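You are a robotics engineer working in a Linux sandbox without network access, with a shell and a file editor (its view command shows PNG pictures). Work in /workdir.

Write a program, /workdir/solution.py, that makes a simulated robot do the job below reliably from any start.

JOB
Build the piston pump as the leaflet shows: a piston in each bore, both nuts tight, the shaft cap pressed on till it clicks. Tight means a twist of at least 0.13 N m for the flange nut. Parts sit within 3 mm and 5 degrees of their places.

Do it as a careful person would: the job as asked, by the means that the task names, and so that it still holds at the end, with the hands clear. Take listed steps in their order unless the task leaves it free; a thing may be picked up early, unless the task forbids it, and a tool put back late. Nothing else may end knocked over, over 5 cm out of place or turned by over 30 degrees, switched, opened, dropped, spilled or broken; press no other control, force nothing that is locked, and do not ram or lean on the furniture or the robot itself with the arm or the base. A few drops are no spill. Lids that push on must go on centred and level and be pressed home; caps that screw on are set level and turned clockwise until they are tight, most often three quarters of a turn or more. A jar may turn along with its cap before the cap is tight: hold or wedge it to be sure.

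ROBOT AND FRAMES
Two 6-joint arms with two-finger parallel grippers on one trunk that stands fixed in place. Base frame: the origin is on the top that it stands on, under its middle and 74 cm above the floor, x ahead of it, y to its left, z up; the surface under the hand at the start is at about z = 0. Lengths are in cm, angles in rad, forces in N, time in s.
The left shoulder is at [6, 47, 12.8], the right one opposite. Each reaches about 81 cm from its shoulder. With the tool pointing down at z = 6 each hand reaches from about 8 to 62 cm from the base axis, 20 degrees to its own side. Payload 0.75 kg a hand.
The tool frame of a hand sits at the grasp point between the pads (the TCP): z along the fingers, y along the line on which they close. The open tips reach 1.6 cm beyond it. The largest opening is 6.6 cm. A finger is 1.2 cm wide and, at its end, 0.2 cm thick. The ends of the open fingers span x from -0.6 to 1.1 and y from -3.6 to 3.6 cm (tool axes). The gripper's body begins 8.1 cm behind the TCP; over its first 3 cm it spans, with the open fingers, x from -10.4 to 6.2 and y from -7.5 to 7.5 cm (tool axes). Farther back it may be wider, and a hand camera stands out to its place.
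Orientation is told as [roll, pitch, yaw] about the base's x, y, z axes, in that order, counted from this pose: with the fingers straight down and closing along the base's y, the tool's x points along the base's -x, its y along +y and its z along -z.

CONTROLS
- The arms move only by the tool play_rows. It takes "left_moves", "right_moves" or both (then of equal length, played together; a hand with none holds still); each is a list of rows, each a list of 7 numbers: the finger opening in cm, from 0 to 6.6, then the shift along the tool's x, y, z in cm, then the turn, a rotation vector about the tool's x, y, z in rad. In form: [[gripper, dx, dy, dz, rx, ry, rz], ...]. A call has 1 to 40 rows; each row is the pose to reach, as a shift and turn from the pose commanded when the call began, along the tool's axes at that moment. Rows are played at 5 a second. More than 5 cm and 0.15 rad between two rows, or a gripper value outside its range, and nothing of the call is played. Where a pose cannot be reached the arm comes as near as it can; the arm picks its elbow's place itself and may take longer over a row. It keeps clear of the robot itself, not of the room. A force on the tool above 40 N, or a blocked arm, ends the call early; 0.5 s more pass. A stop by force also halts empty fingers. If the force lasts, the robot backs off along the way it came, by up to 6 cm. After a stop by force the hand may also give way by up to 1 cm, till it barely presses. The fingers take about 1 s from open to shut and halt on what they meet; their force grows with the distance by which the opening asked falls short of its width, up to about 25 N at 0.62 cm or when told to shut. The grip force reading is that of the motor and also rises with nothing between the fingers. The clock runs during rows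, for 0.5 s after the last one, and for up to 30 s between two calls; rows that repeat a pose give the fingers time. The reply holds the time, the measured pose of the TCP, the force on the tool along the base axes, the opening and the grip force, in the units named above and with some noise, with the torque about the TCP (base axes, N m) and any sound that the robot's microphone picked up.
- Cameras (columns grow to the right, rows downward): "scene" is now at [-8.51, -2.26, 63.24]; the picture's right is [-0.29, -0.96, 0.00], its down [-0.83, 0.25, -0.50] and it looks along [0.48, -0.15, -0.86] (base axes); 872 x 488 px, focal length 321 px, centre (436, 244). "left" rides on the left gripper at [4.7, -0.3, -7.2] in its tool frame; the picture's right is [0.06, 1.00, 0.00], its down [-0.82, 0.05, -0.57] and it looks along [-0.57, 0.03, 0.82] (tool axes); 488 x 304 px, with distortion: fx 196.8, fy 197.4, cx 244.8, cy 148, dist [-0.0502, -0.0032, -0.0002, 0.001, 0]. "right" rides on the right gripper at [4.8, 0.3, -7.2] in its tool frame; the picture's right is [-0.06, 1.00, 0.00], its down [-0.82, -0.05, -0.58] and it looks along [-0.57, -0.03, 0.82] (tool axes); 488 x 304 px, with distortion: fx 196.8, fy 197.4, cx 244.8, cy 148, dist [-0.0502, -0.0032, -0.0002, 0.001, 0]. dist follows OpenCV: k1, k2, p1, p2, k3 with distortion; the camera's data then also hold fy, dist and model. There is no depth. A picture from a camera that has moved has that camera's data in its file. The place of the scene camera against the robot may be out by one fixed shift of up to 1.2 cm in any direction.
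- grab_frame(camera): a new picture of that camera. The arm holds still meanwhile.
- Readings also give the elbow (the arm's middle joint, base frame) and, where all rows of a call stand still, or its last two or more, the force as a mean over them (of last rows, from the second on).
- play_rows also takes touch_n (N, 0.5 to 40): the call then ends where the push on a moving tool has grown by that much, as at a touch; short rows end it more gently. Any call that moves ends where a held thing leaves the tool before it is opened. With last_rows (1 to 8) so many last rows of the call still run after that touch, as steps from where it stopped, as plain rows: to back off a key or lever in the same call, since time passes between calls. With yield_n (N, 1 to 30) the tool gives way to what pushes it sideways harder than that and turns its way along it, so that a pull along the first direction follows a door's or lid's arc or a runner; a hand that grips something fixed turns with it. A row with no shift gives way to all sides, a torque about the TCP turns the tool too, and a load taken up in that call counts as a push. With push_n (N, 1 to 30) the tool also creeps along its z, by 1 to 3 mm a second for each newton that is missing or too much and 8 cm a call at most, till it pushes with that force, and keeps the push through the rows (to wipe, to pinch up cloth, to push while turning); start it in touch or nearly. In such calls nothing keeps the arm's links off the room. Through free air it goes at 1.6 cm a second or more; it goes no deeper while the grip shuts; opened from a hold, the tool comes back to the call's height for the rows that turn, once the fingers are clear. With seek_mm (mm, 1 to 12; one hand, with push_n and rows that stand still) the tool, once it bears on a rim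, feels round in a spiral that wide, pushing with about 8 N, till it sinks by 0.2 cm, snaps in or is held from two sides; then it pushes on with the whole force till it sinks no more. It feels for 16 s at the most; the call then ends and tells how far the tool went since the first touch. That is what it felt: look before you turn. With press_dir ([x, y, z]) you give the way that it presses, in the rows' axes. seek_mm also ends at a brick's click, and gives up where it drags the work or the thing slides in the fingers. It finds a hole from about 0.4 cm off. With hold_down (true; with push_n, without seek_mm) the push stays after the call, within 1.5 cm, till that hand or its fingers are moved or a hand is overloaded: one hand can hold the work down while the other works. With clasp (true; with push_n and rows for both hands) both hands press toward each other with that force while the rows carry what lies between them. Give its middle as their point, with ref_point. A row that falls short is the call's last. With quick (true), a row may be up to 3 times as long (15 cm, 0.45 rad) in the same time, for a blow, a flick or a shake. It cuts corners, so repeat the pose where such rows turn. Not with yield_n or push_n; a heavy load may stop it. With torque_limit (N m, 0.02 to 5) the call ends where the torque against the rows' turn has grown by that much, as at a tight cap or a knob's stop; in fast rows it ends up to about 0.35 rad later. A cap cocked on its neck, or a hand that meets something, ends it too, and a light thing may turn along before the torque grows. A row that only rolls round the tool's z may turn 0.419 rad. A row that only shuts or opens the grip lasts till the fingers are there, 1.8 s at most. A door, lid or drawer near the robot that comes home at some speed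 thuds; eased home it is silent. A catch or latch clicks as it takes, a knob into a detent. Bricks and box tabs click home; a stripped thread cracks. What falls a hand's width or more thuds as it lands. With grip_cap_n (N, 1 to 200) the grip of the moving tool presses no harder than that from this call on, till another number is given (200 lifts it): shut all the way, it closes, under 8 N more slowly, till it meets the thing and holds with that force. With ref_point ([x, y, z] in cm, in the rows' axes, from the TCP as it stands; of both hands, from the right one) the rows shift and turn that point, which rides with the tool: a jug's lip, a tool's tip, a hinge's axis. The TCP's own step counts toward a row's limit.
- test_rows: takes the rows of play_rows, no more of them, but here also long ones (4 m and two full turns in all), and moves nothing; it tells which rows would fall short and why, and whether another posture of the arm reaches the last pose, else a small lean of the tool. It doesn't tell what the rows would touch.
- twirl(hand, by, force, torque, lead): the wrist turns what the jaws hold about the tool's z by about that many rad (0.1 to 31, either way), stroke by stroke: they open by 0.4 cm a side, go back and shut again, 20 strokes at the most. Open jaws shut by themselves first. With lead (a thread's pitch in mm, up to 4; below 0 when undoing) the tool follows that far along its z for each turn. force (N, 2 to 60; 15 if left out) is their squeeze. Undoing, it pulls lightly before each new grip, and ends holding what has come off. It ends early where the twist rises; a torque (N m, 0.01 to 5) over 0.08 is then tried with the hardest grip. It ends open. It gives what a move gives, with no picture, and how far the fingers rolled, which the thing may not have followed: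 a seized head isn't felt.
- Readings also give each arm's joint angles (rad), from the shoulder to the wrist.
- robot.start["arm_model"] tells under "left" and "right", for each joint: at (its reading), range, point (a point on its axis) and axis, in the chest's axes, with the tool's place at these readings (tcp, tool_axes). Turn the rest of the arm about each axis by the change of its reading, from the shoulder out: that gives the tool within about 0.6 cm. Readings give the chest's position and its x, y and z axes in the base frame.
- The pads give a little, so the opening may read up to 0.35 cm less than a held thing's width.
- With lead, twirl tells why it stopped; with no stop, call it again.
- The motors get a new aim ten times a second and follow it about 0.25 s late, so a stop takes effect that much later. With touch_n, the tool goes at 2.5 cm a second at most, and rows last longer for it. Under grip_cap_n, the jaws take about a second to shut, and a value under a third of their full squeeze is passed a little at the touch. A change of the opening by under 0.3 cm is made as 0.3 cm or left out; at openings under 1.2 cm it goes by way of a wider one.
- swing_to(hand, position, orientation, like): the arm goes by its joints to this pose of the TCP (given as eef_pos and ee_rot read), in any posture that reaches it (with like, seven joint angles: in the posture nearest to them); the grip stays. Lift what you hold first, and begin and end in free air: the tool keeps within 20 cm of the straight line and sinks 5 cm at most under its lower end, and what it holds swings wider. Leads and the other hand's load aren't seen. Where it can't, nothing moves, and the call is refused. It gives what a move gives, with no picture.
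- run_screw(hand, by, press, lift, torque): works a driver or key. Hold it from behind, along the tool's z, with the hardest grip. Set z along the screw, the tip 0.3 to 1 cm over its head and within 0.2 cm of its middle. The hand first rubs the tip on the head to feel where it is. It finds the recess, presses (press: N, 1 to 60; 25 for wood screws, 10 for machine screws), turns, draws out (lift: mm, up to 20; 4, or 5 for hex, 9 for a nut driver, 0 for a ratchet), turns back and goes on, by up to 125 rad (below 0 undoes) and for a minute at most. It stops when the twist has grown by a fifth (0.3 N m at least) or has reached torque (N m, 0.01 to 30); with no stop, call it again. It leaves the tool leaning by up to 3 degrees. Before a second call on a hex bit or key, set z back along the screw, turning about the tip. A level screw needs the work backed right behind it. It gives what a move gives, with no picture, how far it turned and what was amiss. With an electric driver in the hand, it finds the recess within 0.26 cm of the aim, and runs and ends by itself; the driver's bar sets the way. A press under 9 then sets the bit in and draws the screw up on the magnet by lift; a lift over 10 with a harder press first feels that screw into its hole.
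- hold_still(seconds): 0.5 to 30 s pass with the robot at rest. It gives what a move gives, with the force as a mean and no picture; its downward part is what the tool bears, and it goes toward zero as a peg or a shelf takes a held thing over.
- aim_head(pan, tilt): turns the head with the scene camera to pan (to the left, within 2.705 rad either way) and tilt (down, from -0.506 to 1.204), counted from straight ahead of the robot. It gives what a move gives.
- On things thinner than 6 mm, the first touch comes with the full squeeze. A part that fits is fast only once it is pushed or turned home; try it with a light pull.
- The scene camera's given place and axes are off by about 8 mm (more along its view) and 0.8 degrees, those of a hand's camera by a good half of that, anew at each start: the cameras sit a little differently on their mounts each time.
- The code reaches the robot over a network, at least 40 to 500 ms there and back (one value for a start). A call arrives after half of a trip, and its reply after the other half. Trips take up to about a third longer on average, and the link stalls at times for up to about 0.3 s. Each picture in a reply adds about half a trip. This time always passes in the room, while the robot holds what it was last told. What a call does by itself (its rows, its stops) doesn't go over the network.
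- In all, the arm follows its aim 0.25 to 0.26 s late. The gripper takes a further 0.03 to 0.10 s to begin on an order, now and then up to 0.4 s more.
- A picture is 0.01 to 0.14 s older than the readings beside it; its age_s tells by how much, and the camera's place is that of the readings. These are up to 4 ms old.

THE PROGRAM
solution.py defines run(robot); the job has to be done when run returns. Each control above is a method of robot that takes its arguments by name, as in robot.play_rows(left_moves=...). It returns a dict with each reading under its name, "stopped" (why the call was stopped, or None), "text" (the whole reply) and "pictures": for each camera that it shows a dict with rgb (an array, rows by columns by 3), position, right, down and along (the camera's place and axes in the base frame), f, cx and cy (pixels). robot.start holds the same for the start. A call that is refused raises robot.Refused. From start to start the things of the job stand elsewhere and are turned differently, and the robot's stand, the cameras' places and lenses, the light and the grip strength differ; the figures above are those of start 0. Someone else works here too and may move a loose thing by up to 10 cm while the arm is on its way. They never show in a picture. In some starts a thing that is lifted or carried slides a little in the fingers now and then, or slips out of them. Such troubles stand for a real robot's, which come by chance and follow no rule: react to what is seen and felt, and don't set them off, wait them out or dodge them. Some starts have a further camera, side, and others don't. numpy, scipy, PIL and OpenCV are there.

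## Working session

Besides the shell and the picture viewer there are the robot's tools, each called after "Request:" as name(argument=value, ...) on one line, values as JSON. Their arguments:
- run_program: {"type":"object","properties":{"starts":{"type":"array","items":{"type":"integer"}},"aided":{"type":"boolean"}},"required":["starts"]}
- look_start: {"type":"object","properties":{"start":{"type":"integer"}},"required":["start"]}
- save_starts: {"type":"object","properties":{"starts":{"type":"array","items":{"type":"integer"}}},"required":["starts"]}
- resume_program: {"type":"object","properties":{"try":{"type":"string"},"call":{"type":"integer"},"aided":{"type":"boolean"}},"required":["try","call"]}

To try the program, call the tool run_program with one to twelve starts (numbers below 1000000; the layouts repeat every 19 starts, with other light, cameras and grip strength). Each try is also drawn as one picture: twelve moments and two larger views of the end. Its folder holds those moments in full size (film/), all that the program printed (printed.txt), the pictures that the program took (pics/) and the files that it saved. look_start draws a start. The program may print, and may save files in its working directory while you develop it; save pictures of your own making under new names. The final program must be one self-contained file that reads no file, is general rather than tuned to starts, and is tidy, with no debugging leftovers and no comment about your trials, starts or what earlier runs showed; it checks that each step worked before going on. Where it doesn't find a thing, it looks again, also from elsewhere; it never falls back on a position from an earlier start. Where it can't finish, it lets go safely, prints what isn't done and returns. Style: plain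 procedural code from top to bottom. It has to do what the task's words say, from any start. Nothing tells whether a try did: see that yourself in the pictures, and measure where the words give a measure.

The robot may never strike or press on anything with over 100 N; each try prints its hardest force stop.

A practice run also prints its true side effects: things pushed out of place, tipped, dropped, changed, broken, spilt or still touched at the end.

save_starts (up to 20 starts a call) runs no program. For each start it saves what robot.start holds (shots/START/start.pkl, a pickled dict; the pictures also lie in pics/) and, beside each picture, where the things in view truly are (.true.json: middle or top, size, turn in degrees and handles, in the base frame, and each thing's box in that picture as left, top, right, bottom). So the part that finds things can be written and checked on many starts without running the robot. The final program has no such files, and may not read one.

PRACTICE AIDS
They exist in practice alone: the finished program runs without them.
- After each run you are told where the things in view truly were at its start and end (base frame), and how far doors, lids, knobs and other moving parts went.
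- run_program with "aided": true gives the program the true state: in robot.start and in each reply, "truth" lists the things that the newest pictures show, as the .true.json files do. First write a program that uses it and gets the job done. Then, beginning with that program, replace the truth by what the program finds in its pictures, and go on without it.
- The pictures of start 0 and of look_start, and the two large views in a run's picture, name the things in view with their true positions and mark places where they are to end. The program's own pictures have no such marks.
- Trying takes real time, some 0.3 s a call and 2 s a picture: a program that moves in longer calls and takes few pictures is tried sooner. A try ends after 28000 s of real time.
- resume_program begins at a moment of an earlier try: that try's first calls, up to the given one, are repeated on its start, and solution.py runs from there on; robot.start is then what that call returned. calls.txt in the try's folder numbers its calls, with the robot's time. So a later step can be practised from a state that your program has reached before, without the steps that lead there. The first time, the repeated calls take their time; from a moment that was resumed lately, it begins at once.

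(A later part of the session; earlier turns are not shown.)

```bash
cd /workdir/dev; cat src/c_vision.py src/d_find.py
```

```text
# ---------------------------------------------------------------- fitting edge models to pictures

BORDER = np.array([26, 16])
RANDOM = np.random.default_rng(0)


def has_toppled(name):
    return not BODIES[name]['parent'] and is_lying(BODIES[name]['pose'])


def shape_of(name):
    if kind_of(name) in SLIM and has_toppled(name):
        return SLIM[kind_of(name)]
    if kind_of(name) in SHAPES:
        return SHAPES[kind_of(name)]
    return fingers(ARMS[BODIES[name]['parent']]['width']) if name.endswith('fingers') else []


def solids_of(names, origin):
    """The faces of these bodies' solids, in the frame whose pose is given."""
    found = [np.zeros((0, FACES, 4))]
    for name in names:
        faces = np.array(pieces_of(shape_of(name), 'solid')).reshape(-1, FACES, 4)
        pose = inv(origin) @ pose_of(name)
        normals = faces[..., :3] @ pose[:3, :3].T
        found.append(np.dstack([normals, faces[..., 3] + normals @ pose[:3, 3]]))
    return np.concatenate(found)


def hidden(points, eye, solids, skip, grow):
    """Which points the solids hide from the eye. Each line of sight starts a little way off its point."""
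    sight = eye - points
    start = points + skip * sight / norm(sight, axis=1, keepdims=True)
    normals = solids[..., :3].reshape(-1, 3).T.astype(np.float32)
    outside = start.astype(np.float32) @ normals - (solids[..., 3].ravel() + grow).astype(np.float32)
    rate = sight.astype(np.float32) @ normals
    crossing = (-outside / np.where(np.abs(rate) < 1e-6, 1e-6, rate)).reshape(len(points), -1, FACES)
    entering = (rate <= -1e-6).reshape(crossing.shape)
    return (np.where(entering, crossing, 0).max(2, initial=0) < np.where(entering, 1, crossing).min(2, initial=1)).any(1)


def edges_of(name, eye):
    """A body's edges as points with tangents, its outlines as seen from the eye included (all in its own frame)."""
    shape, lying = shape_of(name), has_toppled(name)
    edges = pieces_of(shape, 'edge')
    for x, y, radius, bottom, top in pieces_of(shape, 'wall'):
        facing = np.arctan2(eye[1] - y, eye[0] - x)
        spread = np.arccos(radius / max(radius, np.hypot(eye[0] - x, eye[1] - y)))
        for angle in (facing + spread, facing - spread) if spread > 0.3 and (lying or top - bottom > 0.8) else ():
            foot = np.add((x, y), polar(radius, angle))
            edges += pieces_of(line((*foot, bottom), (*foot, top), 0.12 if lying else 0.4), 'edge')
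    return np.vstack(edges)


def children(name):
    return [other for other, body in BODIES.items() if body['parent'] == name]


def project(view, points):
    return points[..., :2] / np.maximum(points[..., 2:], 1.0) * view['focal'] + view['centre']


def sample(image, pixels, how=cv2.INTER_LINEAR):
    return cv2.remap(image, pixels.astype(np.float32), None, how, borderMode=cv2.BORDER_CONSTANT)


def visible_edges(view, name):
    """The edges of a body, and for a rack those of its parts, that the picture should show; and their share of all."""
    origin = pose_of(name)
    camera = inv(origin) @ pose_of(view['camera'])
    group = [name] + (children(name) if name in RACKS else [])
    edges = []
    for member in group:
        pose = inv(origin) @ pose_of(member)
        edges.append(carried(pose, edges_of(member, (inv(pose) @ camera)[:3, 3])))
    edges = np.vstack(edges)
    if not name.endswith('fingers'):
        edges = edges[~hidden(edges[:, :3], camera[:3, 3], solids_of(group, origin), 0.08, -0.01)]
    total = len(edges)
    points = moved(inv(camera), edges[:, :3])
    edges = edges[(points[:, 2] > 2) & (sample(view['valid'], project(view, points)[None])[0] > 0.99)]
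    others = solids_of([other for other in BODIES if other not in group], origin)
    if len(edges):
        edges = edges[~hidden(edges[:, :3], camera[:3, 3], others, 0.35, 0.1)]
    return edges, len(edges) / max(total, 1)


def linearised(view, edges, pose):
    """The edges' pixels and unit normals, and how the pixels move with the body's pose."""
    points = moved(pose, edges[:, :3])
    scale = view['focal'][:, None] / points[:, 2, None, None]
    by_point = scale * np.concatenate([np.tile(np.eye(2), (len(points), 1, 1)), -points[:, :2, None] / points[:, 2:, None]], 2)
    by_shift = by_point @ pose[:3, :3]
    along = (by_shift @ edges[:, 3:, None])[..., 0]
    normals = np.c_[-along[:, 1], along[:, 0]] / (norm(along, axis=1, keepdims=True) + 1e-9)
    return project(view, points), normals, np.concatenate([by_shift, np.cross(edges[:, None, :3], by_shift)], 2)


def doubled(normals):
    return np.stack([normals[..., 0] ** 2 - normals[..., 1] ** 2, 2 * normals[..., 0] * normals[..., 1]], -1)


def edge_field(view, blur):
    if blur not in view['fields']:
        view['fields'][blur] = cv2.GaussianBlur(view['fields'][0], (0, 0), blur)
    return view['fields'][blur]


def likely_poses(view, edges, pose, cov):
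    """Samples poses from the prior and narrows them down to those whose edges fall on edges of the picture."""
    edges = edges[::1 + len(edges) // 220]
    _, normals, motion = linearised(view, edges, pose)
    stiffness = np.einsum('nki,nkj->ij', motion, motion) / len(edges)
    reach = np.sqrt(np.trace(stiffness @ cov))
    if reach < 0.8:
        return [pose]
    prior, weights = inv(cov), doubled(normals)
    trials = RANDOM.standard_normal((int(np.clip(reach * 150, 300, 2000)), 6)) @ np.linalg.cholesky(cov).T * 1.3
    blurs = [blur for blur in (4, 2.5, 1.5, 0.8) if blur < max(0.9, reach / 2.5)] + [0.8]
    for blur in blurs:
        points = edges[:, :3] + trials[:, None, :3] + np.cross(trials[:, None, 3:], edges[:, :3])
        scores = (sample(edge_field(view, blur), project(view, moved(pose, points))) * weights).mean((1, 2))
        scores -= 0.0008 * np.einsum('ki,ij,kj->k', trials, prior, trials)
        best = []
        for trial in trials[np.argsort(-scores)[:200]]:
            gaps = np.array(best).reshape(-1, 6) - trial
            if len(best) < 16 and np.all(np.einsum('ki,ij,kj->k', gaps, stiffness, gaps) > (0.6 + blur / 2) ** 2):
                best.append(trial)
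        step = np.linalg.cholesky(inv(3 * prior + 4 * stiffness / blur ** 2))
        trials = np.vstack([best, np.repeat(best, 30, 0) + RANDOM.standard_normal((len(best) * 30, 6)) @ step.T])
    return [pose] + [pose @ frame(trial[:3], trial[3:]) for trial in best[:4]]


def nearest_edges(view, pixels, normals, window):
    """How far along its normal each point finds an edge of the picture, and how clear that edge is."""
    steps = np.arange(-window - 1, window + 1.01, 0.5)
    strip = sample(view['image'], pixels[:, None] + normals[:, None] * steps[:, None], cv2.INTER_CUBIC)
    slope, steps = norm(strip[:, 2:] - strip[:, :-2], axis=2), steps[2:-2]
    before, middle, after = slope[:, :-2], slope[:, 1:-1], slope[:, 2:]
    merit = (middle >= before) * (middle > after) * np.sqrt(middle) * np.exp(-0.75 * (steps / window) ** 2)
    pick = np.arange(len(pixels)), merit.argmax(1)
    bend = np.minimum(before[pick] - 2 * middle[pick] + after[pick], -1e-6)
    offsets = steps[pick[1]] + np.clip(0.25 * (before[pick] - after[pick]) / bend, -0.25, 0.25)
    agreement = (sample(view['fields'][0], (pixels + normals * offsets[:, None])[None])[0] * doubled(normals)).sum(1)
    return offsets, (merit[pick] > 0) * np.clip(1.6 * agreement - 0.1, 0, 1)


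def refined(view, edges, pose, prior_pose, cov):
    """Pulls a pose onto the picture's edges. Gives its merit, the share of edges found, the pose and its covariance."""
    prior = inv(cov)
    worth = min(1, 50 / len(edges)) / 0.3 ** 2
    for window in (3, 2.5, 2, 2, 1.5):
        pixels, normals, motion = linearised(view, edges, pose)
        offsets, clarity = nearest_edges(view, pixels, normals, window)
        slopes = np.einsum('nk,nki->ni', normals, motion)
        away, step = twist(inv(prior_pose) @ pose), np.zeros(6)
        for _ in range(3):
            weights = worth * clarity / (1 + ((offsets - slopes @ step) / (0.35 * window)) ** 2)
            known = prior + slopes.T @ (slopes * weights[:, None])
            step = np.linalg.solve(known, slopes.T @ (weights * offsets) - prior @ away)
        pose = pose @ frame(step[:3], step[3:])
    support = np.mean(clarity * np.exp(-((offsets - slopes @ step) / 0.9) ** 2))
    return support - 0.002 * (away + step) @ prior @ (away + step), support, pose, inv(known)


def best_fit(view, name, search=None):
    """Fits one body. The search for it spans the filter's doubt, or at most the given one."""
    edges, share = visible_edges(view, name)
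    if len(edges) < 12:
        return {'merit': 0.0, 'support': 0.0, 'share': 0.0}
    pose, _, cov = relative(name, view['camera'])
    span = cov if search is None else inv(inv(cov) + np.diag(np.array(search) ** -2.0))
    fits = [refined(view, edges, guess, pose, cov) for guess in likely_poses(view, edges, pose, span)]
    return dict(zip(('merit', 'support', 'pose', 'cov'), max(fits, key=lambda found: found[0])), share=share, count=len(edges))


def fit(view, name, least=0.45, search=None):
    """Fits one body and, if enough of its edges are there, takes the result into the filter."""
    found = best_fit(view, name, search)
    if found['merit'] >= least:
        take_in(name, view['camera'], found['pose'], found['cov'])
    return found['merit'] >= least


def evidence(view):
    """How far a picture bears out the whole scene: edges that are there count for it, and missing ones against it."""
    total = 0
    for name, body in BODIES.items():
        known = kind_of(name) in SHAPES and name != 'leaflet' and body['parent'] not in RACKS
        edges = visible_edges(view, name)[0] if known else []
        if len(edges):
            pixels, normals, _ = linearised(view, edges, inv(pose_of(view['camera'])) @ pose_of(name))
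            offsets, clarity = nearest_edges(view, pixels, normals, 1.5)
            total += np.sum(clarity * np.exp(-(offsets / 0.9) ** 2) - 0.3)
    return total


def evidence_with(view, name, found):
    """The evidence with a body at a fitted pose. A body gains nothing here by borrowing the edges of another."""
    body = BODIES[name]
    pose, body['pose'] = body['pose'], inv(pose_of(body['parent'])) @ pose_of(view['camera']) @ found['pose']
    total, body['pose'] = evidence(view), pose
    return total


def track(view, name, *shifts):
    """Fits a body that may have shifted in one of these ways. It has, if that explains the picture clearly better."""
    found, cov = best_fit(view, name), STATE['cov']
    kept = cov
    for shift in shifts:
        STATE['cov'] = cov.copy()
        loosen(name, shift)
        shifted = best_fit(view, name)
        if shifted['merit'] > max(found['merit'] + 0.07, 0.45):
            margin = 0.08 * found['count'] * (found['merit'] >= 0.4)
            if evidence_with(view, name, shifted) > evidence_with(view, name, found) + margin:
                found, kept = shifted, STATE['cov']
    STATE['cov'] = kept
    if found['merit'] >= 0.4:
        take_in(name, view['camera'], found['pose'], found['cov'])
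    return found['merit'] >= 0.4


def view_of(hand, picture):
    """Undistorts a hand camera's picture and works out its edge directions."""
    axes = Rotation.from_matrix(np.transpose([picture['right'], picture['down'], picture['along']])).as_rotvec()
    ARMS[hand]['q'] = joints_for(hand, frame(picture['position'] - ARMS[hand]['camera shift'], axes) @ inv(MOUNTS[hand]))
    lens = np.array([[picture['f'], 0, picture['cx']], [0, picture.get('fy', picture['f']), picture['cy']], [0, 0, 1]])
    pinhole = lens.copy()
    pinhole[:2, 2] += BORDER
    rgb = np.asarray(picture['rgb'], np.float32)
    size = tuple((rgb.shape[1::-1] + 2 * BORDER).tolist())
    source = cv2.initUndistortRectifyMap(lens, np.array(picture.get('dist', np.zeros(5))), None, pinhole, size, cv2.CV_32FC2)[0]
    valid = cv2.erode(sample(np.ones(rgb.shape[:2], np.float32), source), np.ones((7, 7)))
    image = cv2.GaussianBlur(cv2.remap(rgb, source, None, cv2.INTER_CUBIC, borderMode=cv2.BORDER_REPLICATE), (0, 0), 0.55)
    evened = 255 * (np.maximum(cv2.GaussianBlur(image, (0, 0), 0.5) + 12, 0) / 255) ** 0.7
    across, down = cv2.Sobel(evened, -1, 1, 0) / 8, cv2.Sobel(evened, -1, 0, 1) / 8
    field = np.dstack([(across ** 2 - down ** 2).sum(2), (2 * across * down).sum(2)])
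    field *= (valid / ((across ** 2 + down ** 2).sum(2) + 6.0 ** 2))[..., None]
    return {'hand': hand, 'camera': hand + ' camera', 'q': ARMS[hand]['q'], 'image': image, 'valid': valid,
            'fields': {0: field}, 'focal': np.diag(pinhole)[:2], 'centre': pinhole[:2, 2]}


def look(hand):
    return view_of(hand, STATE['robot'].grab_frame(camera=hand)['pictures'][hand])


# ---------------------------------------------------------------- finding things

ON_TABLE = (5, 5, 0.02, 0.001, 0.001, 0.3)
IN_RACK = (0.05, 0.05, 0.02, 0.005, 0.005, 0.05)
SEATED = (0.06, 0.06, 0.03, 0.015, 0.015, 0.2)
GUIDED = (0.06, 0.06, 0.25, 0.012, 0.012, 0.2)
PERCHED = (0.08, 0.08, 0.15, 0.07, 0.07, 0.2)
NUDGED = np.array([0.5, 0.5, 0.02, 0.003, 0.003, 0.08])
PAINTED = {'base': ('blue', 22, 12), 'plate rack': ('green', 25, 8), 'piston rack': ('green', 17, 8.4),
           'shaft rack': ('green', 16, 9)}
HUES = {'green': (80, 185), 'blue': (195, 240)}
LANDMARKS = (*PAINTED, 'barrel', 'housing')


def camera_of(view):
    return true_tool(view['hand'], view['q']) @ BODIES[view['camera']]['pose']


def on_plane(view, pixels, height):
    camera = pose_of(view['camera'])
    rays = np.c_[(pixels - view['centre']) / view['focal'], np.ones(len(pixels))] @ camera[:3, :3].T
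    return camera[:3, 3] + rays * (height - camera[2, 3]) / np.minimum(rays[:, 2:], -0.01)


def in_work_area(points):
    return np.min([norm(points[..., :2] - arm['shoulder'][:2], axis=-1) for arm in ARMS.values()], 0) < 76


def painted(view, colour):
    hue, saturation, value = cv2.split(cv2.cvtColor(np.maximum(view['image'], 0), cv2.COLOR_RGB2HSV))
    mask = (hue > HUES[colour][0]) & (hue < HUES[colour][1]) & (saturation > 0.2) & (value > 35) & (view['valid'] > 0)
    return mask.astype(np.uint8)


def ends_painted(view, name, pose):
    """From -1 to 1: whether a rack's paint reaches to its ends and no farther. By their edges alone, the sockets of a
    rack that is turned round and shifted can fit nearly as well."""
    colour, length, width = PAINTED[name]
    mask, across = painted(view, colour).astype(np.float32), np.linspace(-0.4, 0.4, 7) * width
    inside, outside = (moved(pose, grid(np.array([-1, 1]) * (length / 2 + beyond), across, (z,)))
                       for beyond, z in ((-0.6, 1.2), (0.8, 0)))
    return sample(mask, project(view, inside)[None]).mean() - sample(mask, project(view, outside)[None]).mean()


def patches(view, colour):
    """Patches of a paint as rectangles on the table: middle, direction, length and width."""
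    mask = cv2.morphologyEx(painted(view, colour), cv2.MORPH_CLOSE, np.ones((3, 3)))
    found = []
    for contour in cv2.findContours(mask, cv2.RETR_EXTERNAL, cv2.CHAIN_APPROX_NONE)[0]:
        points = on_plane(view, contour[:, 0], 1.2)
        if cv2.contourArea(contour) > 150 and in_work_area(points).all():
            middle, sides, angle = cv2.minAreaRect(points[:, :2].astype(np.float32))
            if 4 < min(sides) < 18 and 8 < max(sides) < 31:
                found.append((np.array(middle), np.radians(angle + 90 * (sides[1] > sides[0])), max(sides), min(sides)))
    return found


def drop_body(name):
    for child in children(name):
        drop_body(child)
    STATE['spare'].append(BODIES.pop(name)['slot'])


def lose(name):
    """Forgets a thing that is not where it was, but not where to begin looking for it."""
    STATE['leads'] = [lead for lead in STATE['leads'] if lead[1] != name]
    if name in BODIES:
        STATE['last_seen'].update(dict.fromkeys([name, *children(name)], pose_of(name)[:3, 3]))
        drop_body(name)


def enter(name, pose):
    """Enters a thing that stands on the table, a rack together with its parts."""
    place_body(name, None, pose, ON_TABLE)
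    for part, position in RACKS.get(name, {}).items():
        if part in STATE['stock']:
            place_body(part, name, frame(position), IN_RACK)


def choose(view, guesses):
    """Tries (name, pose) guesses on a picture and keeps the best, if it is good and clearly the best at its place.
    Guesses that are nearly good enough become leads for a closer look."""
    results = []
    for name, pose in guesses:
        enter(name, pose)
        found = best_fit(view, name, (0.6, 0.6, 0.6, 0.03, 0.03, 0.05))
        drop_body(name)
        if found['merit'] > 0.38 and found['share'] > 0.6:
            bonus = 0.2 * ends_painted(view, name, found['pose']) if name in RACKS else 0
            results.append((found['merit'] + bonus, name, pose, found))
    results.sort(key=lambda result: -result[0])
    for rank, name, pose, found in results[:1]:
        rivals = [other[0] for other in results if name in RACKS and norm(twist(inv(found['pose']) @ other[3]['pose'])) > 1.5]
        if found['merit'] > 0.5 and rank > max(rivals, default=0) + 0.08:
            enter(name, pose)
            take_in(name, view['camera'], found['pose'], found['cov'])
    STATE['leads'] += [(rank, name, pose[:3, 3]) for rank, name, pose, _ in results if name not in BODIES]


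def seen_at(view, points, spots):
    """A body's points in the camera's frame, for each (x, y, z, yaw) spot in the room at which it may stand."""
    flat = np.exp(1j * spots[:, 3:]) * (points[:, 0] + 1j * points[:, 1])
    return moved(inv(camera_of(view)), np.dstack([flat.real, flat.imag, points[:, 2] + 0 * flat.real]) + spots[:, None, :3])


def agreement(view, edges, spots, blur):
    """How well the picture bears out these edges at each spot."""
    scores = [[]]
    for first in range(0, len(spots), 4000):
        points, ahead = (seen_at(view, edges[:, :3] + step * edges[:, 3:], spots[first:first + 4000]) for step in (0, 0.1))
        pixels = project(view, points)
        along = project(view, ahead) - pixels
        weights = -doubled(along / (norm(along, axis=2, keepdims=True) + 1e-9))
        scores.append(((sample(edge_field(view, blur), pixels) * weights).sum(2) * (points[..., 2] > 2)).mean(1))
    return np.concatenate(scores)


def circles_of(edges):
    """The edges that stay the same as a part turns about its axis."""
    return edges[(np.abs((edges[:, :2] * edges[:, 3:5]).sum(1)) < 1e-6) & (edges[:, 5] == 0)]


def round_guesses(view, name, height=0.0):
    """Where on the table a round part may stand, judged by the circles on top of it."""
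    rows, columns = np.mgrid[8:view['image'].shape[0] - 8:1.5, 8:view['image'].shape[1] - 8:1.5]
    edges = np.vstack(pieces_of(shape_of_kind(name), 'edge'))
    top = edges[:, 2].max()
    circles = circles_of(edges[edges[:, 2] > 0.75 * top])
    points = on_plane(view, np.c_[columns.ravel(), rows.ravel()], height + top)
    points = points[in_work_area(points) & (norm(points - pose_of(view['camera'])[:3, 3], axis=1) < 70)]
    spots = np.c_[points[:, :2], np.full(len(points), height), np.zeros(len(points))]
    circles = circles[::1 + len(circles) // 60]
    scores = agreement(view, circles, spots, 0.8)
    guesses = []
    while len(guesses) < 6 and scores.max(initial=0) > 0.2:
        spot = spots[scores.argmax()]
        scores[norm(spots - spot, axis=1) < 1.5] = 0
        turned = spot + np.outer(np.arange(0, TURN / part_of(name).symmetry, 0.06), (0, 0, 0, 1))
        guesses.append(upright(*turned[agreement(view, edges[edges[:, 2] > 0], turned, 0.8).argmax()]))
    return guesses


def shape_of_kind(name):
    return SHAPES[kind_of(name)]


def places_of(names):
    return [pose_of(name)[:3, 3] for name in names if name in BODIES]


def is_near(point, places, distance):
    return any(norm(place[:2] - point[:2]) < distance for place in places)


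def is_taken(point, name):
    """Whether something other than this thing stands at a place on the table."""
    return clearance(np.array([[*point[:2], 0.5]]), obstacles([name, 'leaflet'])[1:]) < 1


def survey(view):
    """Fits the things that are known and looks for the others."""
    loose = [name for name in LANDMARKS if name in BODIES and BODIES[name]['parent'] is None]
    shares = {name: visible_edges(view, name)[1] for name in loose}
    for name in sorted(loose, key=lambda known: (known not in PAINTED, -shares[known])):
        plain = shares[name] > 0.75 and norm(relative(name, view['camera'])[0][:3, 3]) < 55
        if shares[name] > 0.4 and not fit(view, name, 0.42) and plain and name != 'base' and not track(view, name, NUDGED):
            lose(name)
    for colour in HUES:
        for middle, direction, length, width in patches(view, colour):
            names = [name for name, paint in PAINTED.items() if paint[0] == colour]
            missing = [name for name in names if name not in BODIES and not is_near(middle, places_of(names), 8)]
            # From above, the retainer on its rack looks like the barrel.
            if missing and 'barrel' in STATE['stock'] and is_near(middle, places_of(['barrel']), 5):
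                drop_body('barrel')
            choose(view, [(name, upright(*middle, 0, direction + flip) @ upright(shift))
                          for name in missing for flip in (0, np.pi) for shift in (-2, 0, 2)
                          if -1.5 < length - PAINTED[name][1] < 3 and -1.2 < width - PAINTED[name][2] < 4])
            STATE['leads'] += [(0.3, name, np.array([*middle, 0])) for name in missing]
    for name in ('barrel', 'housing'):
        if name in loose and name in BODIES and name in STATE['stock'] and is_taken(pose_of(name)[:3, 3], name):
            drop_body(name)
        if name not in BODIES and name in STATE['stock']:
            choose(view, [(name, pose) for pose in round_guesses(view, name) if not is_taken(pose[:3, 3], name)])


def print_map(view):
    """Positive where the picture shows printed paper, negative on bare floor and on colours."""
    _, saturation, value = cv2.split(cv2.cvtColor(np.maximum(view['image'], 0), cv2.COLOR_RGB2HSV))
    busy = cv2.blur((norm(view['fields'][0], axis=2) > 0.55).astype(np.float32), (13, 13))
    grey = np.clip((0.32 - cv2.GaussianBlur(saturation, (0, 0), 1.5)) / 0.06, 0, 1)
    rating = grey * np.clip(busy * 5 - 0.2, -0.2, 1) - (1 - grey)
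    return cv2.GaussianBlur((rating * (value > 50) * view['valid']).astype(np.float32), (0, 0), 3)


def find_leaflet(views):
    """Finds the leaflet's stand, so that the arms can keep clear of it. It stands behind the pump's base."""
    base = pose_of('base')
    spots = np.mgrid[-45:46:2.5, 10:61:2.5, 0:1, -0.8:0.81:0.1].reshape(4, -1).T
    spots = np.c_[moved(base, spots[:, :3]), spots[:, 3] + yaw_of(base)]
    face = np.array([(x, 15.3 * up, 26.4 * up) for x in np.linspace(-19, 19, 6) for up in (0.08, 0.36, 0.64, 0.92)])
    edges = np.vstack(pieces_of(SHAPES['leaflet'], 'edge'))
    maps = [print_map(view) for view in views]
    for blur, keep, scatter in ((0, 100, 2.0), (4, 60, 1.2), (2.5, 20, 0.6), (1.5, 10, 0.3), (0.8, 1, 0)):
        scores = 0
        for view, printed in zip(views, maps):
            points = seen_at(view, face, spots)
            scores += (sample(printed, project(view, points)) * (points[..., 2] > 2)).mean(1)
            scores += 1.5 * agreement(view, edges, spots, blur) if blur else 0
        spots = np.repeat(spots[np.argsort(-scores)[:keep]], 2000 // keep, 0)
        spots += RANDOM.standard_normal(spots.shape) * (1, 1, 0, 0.04) * scatter
    if scores.max() > 0.4:
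        place_body('leaflet', 'base', inv(base) @ upright(*spots[0]), np.full(6, 1e-4))
    return scores.max() > 0.4


def face_base(views):
    """The base's outline is the same either way round. Its yellow ports tell its front."""
    ports = np.array([(x, y, 2.4) for x in (-2.1, 2.1) for y in (-4.9, -4.5, -4.1)])
    front = 0
    for view in views:
        for side in (1, -1):
            points = moved(inv(camera_of(view)) @ pose_of('base'), ports * (1, side, 1))
            red, green, blue = sample(view['image'], project(view, points)[None])[0].T
            front += side * np.sum(np.maximum(2 * green - red - blue - 25, 0) * (red > green) * (points[:, 2] > 2))
    if front < 0:
        slot, signs = BODIES['base']['slot'], np.array([-1, -1, 1, -1, -1, 1])
        BODIES['base']['pose'] = BODIES['base']['pose'] @ upright(yaw=np.pi)
        STATE['cov'][slot, :] *= signs[:, None]
        STATE['cov'][:, slot] *= signs
```

```bash
cd /workdir/dev; cat src/f_search.py
```

```text
# ---------------------------------------------------------------- looking round

# Places to look from: distance from the shoulder, and angle toward the middle.
LOOKOUTS = ((24, 15), (24, 55), (24, 90), (40, 62), (42, 38), (42, 14))
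MORE_LOOKOUTS = ((38, 85), (30, 115), (30, -20), (52, 55), (54, 25))
HIGH = 36
FLAT = (0.3, 0.3, 0.05, 0.015, 0.015, 0.1)
LEANING = (0.4, 0.4, 0.8, 0.15, 0.15, 0.1)
LEANS = {'valve plate': (0, 0.35, 0.7), 'retainer': (0, 0.35, 0.7), 'thrust plate': (0, 0.35, 0.7),
         'piston': (1.51, 1.2, 0), 'shaft': (TURN / 4, 1.3, 0)}


def lookout(hand, distance, degrees):
    shoulder = ARMS[hand]['shoulder']
    heading = -np.sign(shoulder[1]) * np.radians(degrees)
    position = (*shoulder[:2] + polar(min(distance, 42), heading), HIGH)
    return tool_pose(position, heading, np.clip((distance - 30) / 45, 0, 0.55))


def look_at(point, height, turn=0.0):
    """Takes a picture of a place from about this high over it, with the hand that has the better view."""
    solids, points, choices = obstacles(), hull_points(OPEN), []
    for hand in HANDS:
        heading = bearing_from(hand, point) + turn
        for back, tilt, more in grid(np.arange(-3, 37, 3), TILTS, (0, 8)):
            tool = tool_pose(point + (*polar(-back, heading), height + more), heading, tilt)
            _, down, ahead = moved(inv(tool @ MOUNTS[hand]), point)
            cost = 0.1 * np.hypot(down, ahead) + 4 * abs(np.arctan2(down, ahead) + 0.2) + tilt + 0.4 * (hand != STATE['busy'])
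            if not choices or cost < min(choices, key=lambda choice: choice[0])[0]:
                choices.append((cost + awkwardness(hand, tool, 0, points, solids), hand, tool))
    _, hand, tool = min(choices, key=lambda choice: choice[0])
    ARMS[hand]['opening'] = OPEN
    travel(hand, tool)
    return look(hand)


def views_of_leads(names, tried):
    """Closer pictures of the places where something like these things was seen, while the things are missing."""
    while True:
        leads = [(merit, name, *point) for merit, name, point in STATE['leads']
                 if name in names and name not in BODIES and not is_near(point, tried, 5) and not is_taken(point, name)]
        if not leads or len(tried) > 11:
            return
        _, name, *point = max(leads)
        tried.append(np.array(point))
        yield look_at(tried[-1], 24 if name in PAINTED else 16)


def views_round(point, names):
    """Pictures of a place and its surroundings, and then of all the table."""
    tried = []
    for offset in ((0, 0), (9, 0), (-9, 0), (0, 12), (0, -12)) if point is not None else ():
        yield look_at(point * (1, 1, 0) + (*offset, 0), 24)
        yield from views_of_leads(names, tried)
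    for hand in sorted(HANDS, key=lambda hand: hand != STATE['busy']):
        for place in MORE_LOOKOUTS + LOOKOUTS:
            yield from views_of_leads(names, tried)
            travel(hand, lookout(hand, *place))
            yield look(hand)


def unexplained(view, height):
    """The view without the edges of known things, and without all that stands higher than this or hides it."""
    size, eye = view['valid'].shape, pose_of(view['camera'])[:3, 3]
    points = on_plane(view, np.mgrid[1.5:size[0]:4, 1.5:size[1]:4][::-1].reshape(2, -1).T, height)
    solids = np.concatenate([obstacles()[1:], solids_of([view['hand'] + ' fingers'], np.eye(4))])
    free = in_work_area(points) & (norm((points - eye)[:, :2], axis=1) < 1.3 * eye[2])
    free &= ~np.concatenate([hidden(some, eye, solids, 0, 0.1) for some in np.array_split(points, 8)])
    mask = cv2.resize(free.reshape(-1, int(np.ceil((size[1] - 1.5) / 4))).astype(np.uint8), size[::-1])
    for name in filter(shape_of, BODIES):
        edges, pose = visible_edges(view, name)[0], relative(name, view['camera'])[0]
        edges = np.vstack([edges, edges - (0, 0, 1.2 * (name in PAINTED), 0, 0, 0)])
        dashes = np.stack([project(view, moved(pose, edges[:, :3] + reach * edges[:, 3:])) for reach in (-0.45, 0.45)], 1)
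        cv2.polylines(mask, dashes.round().astype(np.int32), False, 0, 3)
    return {**view, 'fields': {0: view['fields'][0] * mask[..., None]}}


def corners_of(name):
    return np.vstack(pieces_of(shape_of_kind(name), 'edge'))[:, :3]


def leaning(name, lean):
    """A part's pose when it leans this much with its middle over the origin, and the edges that it then shows from above."""
    pose = frame(rotation=(0, lean, 0)) @ upright(z=-part_of(name).height / 2)
    place_body(name, None, pose, np.zeros(6))
    eye = moved(inv(pose), np.array([0, 0, 50]))
    edges, own = edges_of(name, eye), solids_of([name], pose)
    drop_body(name)
    pose = raised(pose, -moved(pose, corners_of(name))[:, 2].min())
    edges = edges[~hidden(edges[:, :3], eye, own, 0.08, -0.01)]
    edges = carried(pose, edges if lean > 1 else circles_of(edges))
    edges = edges[np.abs(edges[:, 5]) < 0.8]
    gaps, spread = norm(edges[:, None, :2] - edges[:, :2], axis=2), [0]
    while len(spread) < 45 and gaps[spread].min(0).max() > 0.2:
        spread.append(gaps[spread].min(0).argmax())
    return pose, edges[spread]


def yellowness(colours):
    return (colours[..., 0] - colours[..., 2]) / (colours[..., 0] + colours[..., 2] + 20)


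def piston_colours(view, pose, spots):
    """From 0 to 1: how clearly the picture shows a white streak that ends in a brass head at each spot."""
    marks = moved(pose, np.vstack([grid((0,), (0, -1, 1), (0.4, 1.2, 2.0, 2.8)), (0, 0, 3.8), (0, 0, 4.4)]))
    image = cv2.GaussianBlur(view['image'], (0, 0), 1.0)
    colours = np.concatenate([sample(image, project(view, seen_at(view, marks, some)))
                              for some in np.array_split(spots, 1 + len(spots) // 9000)])
    white = colours[:, :12].min(2).reshape(-1, 3, 4)
    streak = np.clip((white[:, 0] - white[:, 1:].max(1)) / 45, -1, 1).mean(1)
    return np.clip(streak, 0, 1) * np.clip(yellowness(colours[:, 12:]).mean(1) / 0.42, 0, 1) ** 2


def facing(view, lean, spots):
    """From 0 to 1: how well a leaning part would face the camera at each spot. Seen edge on, any line would do for it."""
    foot, top = seen_at(view, np.array([(0, 0, 0), about_y(lean * (lean < 1))[:, 2]]), spots).transpose(1, 0, 2)
    return np.clip(((foot - top) * foot).sum(1) / norm(foot, axis=1) * 5 - 2.8, 0, 1)


def fallen_guesses(view, name, near=None):
    """Poses in which a part may have come to rest, the likeliest first."""
    found = []
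    for heights in ((0, 1.2), (3, 4)):
        bare = unexplained(view, heights[-1] + 0.7)
        busy = cv2.blur((norm(bare['fields'][0], axis=2) > 0.7).astype(np.float32), (19, 19))[::2, ::2] > 0.12
        for lean in LEANS.get(kind_of(name), (0, 0.4, TURN / 4)):
            pose, edges = leaning(name, lean)
            yaws = np.arange(0, TURN, TURN / (28 if lean > 1 else 18 if lean > 0.5 else 10)) if lean else [0]
            # A slim part stands only on the bare table, and shows no more than a small circle, which any speck resembles.
            stands = kind_of(name) in SLIM and not lean
            for height in {0} & {*heights} if stands else heights:
                points = on_plane(view, 2 * np.argwhere(busy)[:, ::-1], height + edges[:, 2].mean()) - (0, 0, edges[:, 2].mean())
                points = points if near is None else points[norm((points - near)[:, :2], axis=1) < 3.5]
                if not len(points):
                    continue
                spots = np.c_[np.repeat(points, len(yaws), 0), np.tile(yaws, len(points))]
                coloured = kind_of(name) == 'piston' and not stands
                likeness = piston_colours(view, pose, spots) if coloured else facing(view, lean, spots)
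                spots, likeness = spots[likeness > 0.2], likeness[likeness > 0.2]
                scores = agreement(bare, edges, spots, 1.0) * np.sqrt(likeness) - 0.22 * stands
                for _ in range(4):
                    if scores.max(initial=0) > 0.12:
                        spot = spots[scores.argmax()]
                        found.append((scores.max() - 0.02 * height - 0.05 * abs(np.sin(2 * lean)), upright(*spot) @ pose))
                        scores[norm(spots[:, :2] - spot[:2], axis=1) < 1.5] = 0
    return sorted(found, key=lambda guess: -guess[0])


def middle_of(name, pose):
    return moved(pose, np.array([0, 0, part_of(name).height / 2]))


def about_middle(name, doubt):
    pose = pose_of(name)
    return about(inv(pose) @ frame(middle_of(name, pose)), doubt)


def enter_fallen(name, pose, doubt):
    place_body(name, None, pose, np.full(6, 1e-3))
    loosen(name, about_middle(name, doubt))
    loosen(name, (0, 0, 0, 0, 0, 0.1 * (part_of(name).symmetry < ROUND)))


def could_rest(name, pose):
    """Whether a fitted pose is near the seat that it was tried on, or else on something and not inside it."""
    if BODIES[name]['parent']:
        return abs((pose - pose_of(name))[2, 3]) < 0.7
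    return -0.35 < clearance(moved(pose, corners_of(name)), obstacles([name])) < 0.7


def choose_place(view, name, places, least):
    """Enters a part that is missing at the likeliest of some places, if the picture shows it at any of them.
    Each place is a function that enters the part, with its arguments and a weight."""
    best, bar, before = None, 7, evidence(view)
    for weight, place, *arguments in places:
        place(name, *arguments)
        found = best_fit(view, name)
        if found['merit'] > least and found['share'] > 0.25:
            score = weight * (evidence_with(view, name, found) - before)
            if score > bar and could_rest(name, pose_of(view['camera']) @ found['pose']):
                best, bar = (place, arguments, found), score + 2
        drop_body(name)
    if best:
        place, arguments, found = best
        place(name, *arguments)
        take_in(name, view['camera'], found['pose'], found['cov'])
    return best is not None


def splines(view, end):
    """How much one end of the lying shaft (-1 its foot, 1 its top) looks splined: more streaky than the plain part next
    to it, and with another gleam."""
    pose = inv(camera_of(view)) @ pose_of('shaft')
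    across = np.cross(pose[:3, 2], middle_of('shaft', pose))
    offsets = np.outer(np.linspace(-0.6, 0.6, 13), across / norm(across))
    outer, inner = (sample(view['image'].mean(2), project(view, moved(pose, axis)[:, None] + offsets)).mean(0)
                    for axis in (grid((0,), (0,), 5.4 + end * reach + np.linspace(-0.4, 0.4, 5)) for reach in (3.7, 1.9)))
    step = min(np.abs(outer[2:-2] - inner[k:k + 9]).mean() for k in range(5))
    return step + 2 * (np.abs(np.diff(outer, 2)).mean() - np.abs(np.diff(inner, 2)).mean())


def orient_shaft(views):
    if sum(splines(view, 1) - splines(view, -1) for view in views) > 0:
        enter_fallen('shaft', pose_of('shaft') @ frame((0, 0, 10.8), (np.pi, 0, 0)), FLAT)


def find_fallen(view, name, point):
    """Enters a part that lies near a point in a close picture: flat on what is under it, or else leaning anyhow."""
    edges = np.vstack(pieces_of(shape_of_kind(name), 'edge'))
    edges, guesses, flat, askew = edges[edges[:, 2] > 0], fallen_guesses(view, name, point), [], []
    for score, pose in guesses[:10]:
        spun = [pose @ upright(yaw=spin) for spin in np.arange(0, TURN / part_of(name).symmetry, 0.08)]
        pose = max(spun, key=lambda turned: agreement(view, carried(turned, edges), np.zeros((1, 4)), 1.0)[0])
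        if score > 0.6 * guesses[0][0]:
            askew.append((0.7 if kind_of(name) in SLIM else 0.9, enter_fallen, pose, LEANING))
            if abs(np.sin(2 * lean_of(pose))) < 0.2 and abs(clearance(moved(pose, corners_of(name)), obstacles())) < 0.3:
                flat.append((1, enter_fallen, pose, FLAT))
    return choose_place(view, name, flat + askew, 0.42)


def hunt(view, name, tried, least):
    """Looks for a part that has fallen. It counts as found when two close pictures from different sides agree."""
    guesses = fallen_guesses(view, name)[:20]
    for score, pose in guesses:
        point = middle_of(name, pose)
        if score > min(0.25, max(least, 0.9 * guesses[0][0])) and not is_near(point, tried, 3):
            tried.append(point)
            views = []
            for turn in (0, 0.9, -0.9):
                views.append(look_at(point, 8, turn))
                survey(views[-1])
                if name in BODIES and track(views[-1], name, about_middle(name, FLAT if kind_of(name) in SLIM else LEANING)):
                    if name == 'shaft' and has_toppled(name):
                        orient_shaft(views)
                    return True
                lose(name)
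                if not find_fallen(views[-1], name, point):
                    break
    lose(name)
    return False


def shows_brass(view, seat):
    """In outline, the head of a piston that is home hardly differs from its empty hole. In colour it does."""
    head = moved(relative(seat.carrier, view['camera'])[0] @ seat.pose, grid((-0.25, 0.25), (-0.25, 0.25), (4.7,)))
    colours = sample(view['image'], project(view, head)[None])[0]
    return yellowness(colours).min() > 0.15 and colours[:, 0].min() > 80


def find_on_seat(view, name, seat, home=False):
    """Looks for a part that is home or, unless it must be, at any height on the way there. Near the top it may lean."""
    if name in BODIES:
        lose(name)
    refit_round(view, seat)
    top = seat.gate - 0.3
    places = [(1, place_body, seat.carrier, seat.pose, SEATED)]
    for height in () if home else np.linspace(0, top, 1 + int(np.ceil(top)))[1:]:
        doubt = GUIDED if seat.release and height < top else PERCHED
        places.append((0.8, place_body, seat.carrier, raised(seat.pose, height), doubt))
    if not choose_place(view, name, places, 0.4) and kind_of(name) == 'piston' and shows_brass(view, seat):
        place_body(name, seat.carrier, seat.pose, SEATED)
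    return name in BODIES


def rack_of(name):
    return next((rack for rack, parts in RACKS.items() if name in parts), None)


def vacancies(name):
    """The places on a part's rack that are made for its kind and are not known to be taken."""
    rack = rack_of(name)
    taken = [BODIES[other]['pose'][:3, 3] for other in children(rack)]
    return [frame(position) for other, position in RACKS[rack].items()
            if kind_of(other) == kind_of(name) and not is_near(np.array(position), taken, 1)]


def find(name, seat=None, doubtful=()):
    """Finds a thing that is missing: one that was not seen yet, was moved, or has fallen. Doubtful places and faint
    likenesses are left for a second round."""
    rack, last = rack_of(name), STATE['last_seen'].get(name)
    for tried, least in ((list(doubtful), 0.25), ([], 0.14)):
        if seat and last is not None and is_near(last, [seat_pose(seat)[:3, 3]], 5):
            top = seat_pose(seat)[:3, 3] + (0, 0, part_of(name).height)
            if any(find_on_seat(look_at(top, seat.gate + 4, turn), name, seat) for turn in (0, 0.8)):
                return
        for view in views_round(last, (name, rack)):
            survey(view)
            if name in BODIES:
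                return
            places = [(1, place_body, rack, pose, IN_RACK) for pose in vacancies(name)] if rack in BODIES else []
            if places and choose_place(view, name, places, 0.55):
                return
            if (rack in BODIES or name not in (*STATE['stock'], *PAINTED)) and hunt(view, name, tried, least):
                STATE['stock'].discard(name)
                return
    raise Stuck(f'the {name} was not found')


def look_round():
    """Finds the base, the racks, the loose parts and the leaflet."""
    views = []
    for hand in HANDS:
        fit(view_of(hand, STATE['robot'].start['pictures'][hand]), hand + ' fingers')
        start = pose_of(hand)
        rising = [within_reach(hand, raised(start, height)) for height in np.linspace(0, max(1, HIGH - start[2, 3]), 6)[1:]]
        follow(hand, timed(hand, through([ARMS[hand]['q'], *rising, motor_angles(hand, lookout(hand, 26, 0))]), 3.0))
        get_in_step(hand)
    for hand in HANDS:
        for place in LOOKOUTS:
            follow(hand, timed(hand, through([ARMS[hand]['q'], motor_angles(hand, lookout(hand, *place))]), 3.0))
            views.append(look(hand))
            survey(views[-1])
        follow(hand, timed(hand, through([ARMS[hand]['q'], motor_angles(hand, lookout(hand, 26, 0))]), 3.0))
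    if 'base' not in BODIES:
        find('base')
        views.append(look_at(pose_of('base')[:3, 3], 30))
    face_base(views)
    find_leaflet(views)
    for name in LANDMARKS:
        if name not in BODIES:
            find(name)
```

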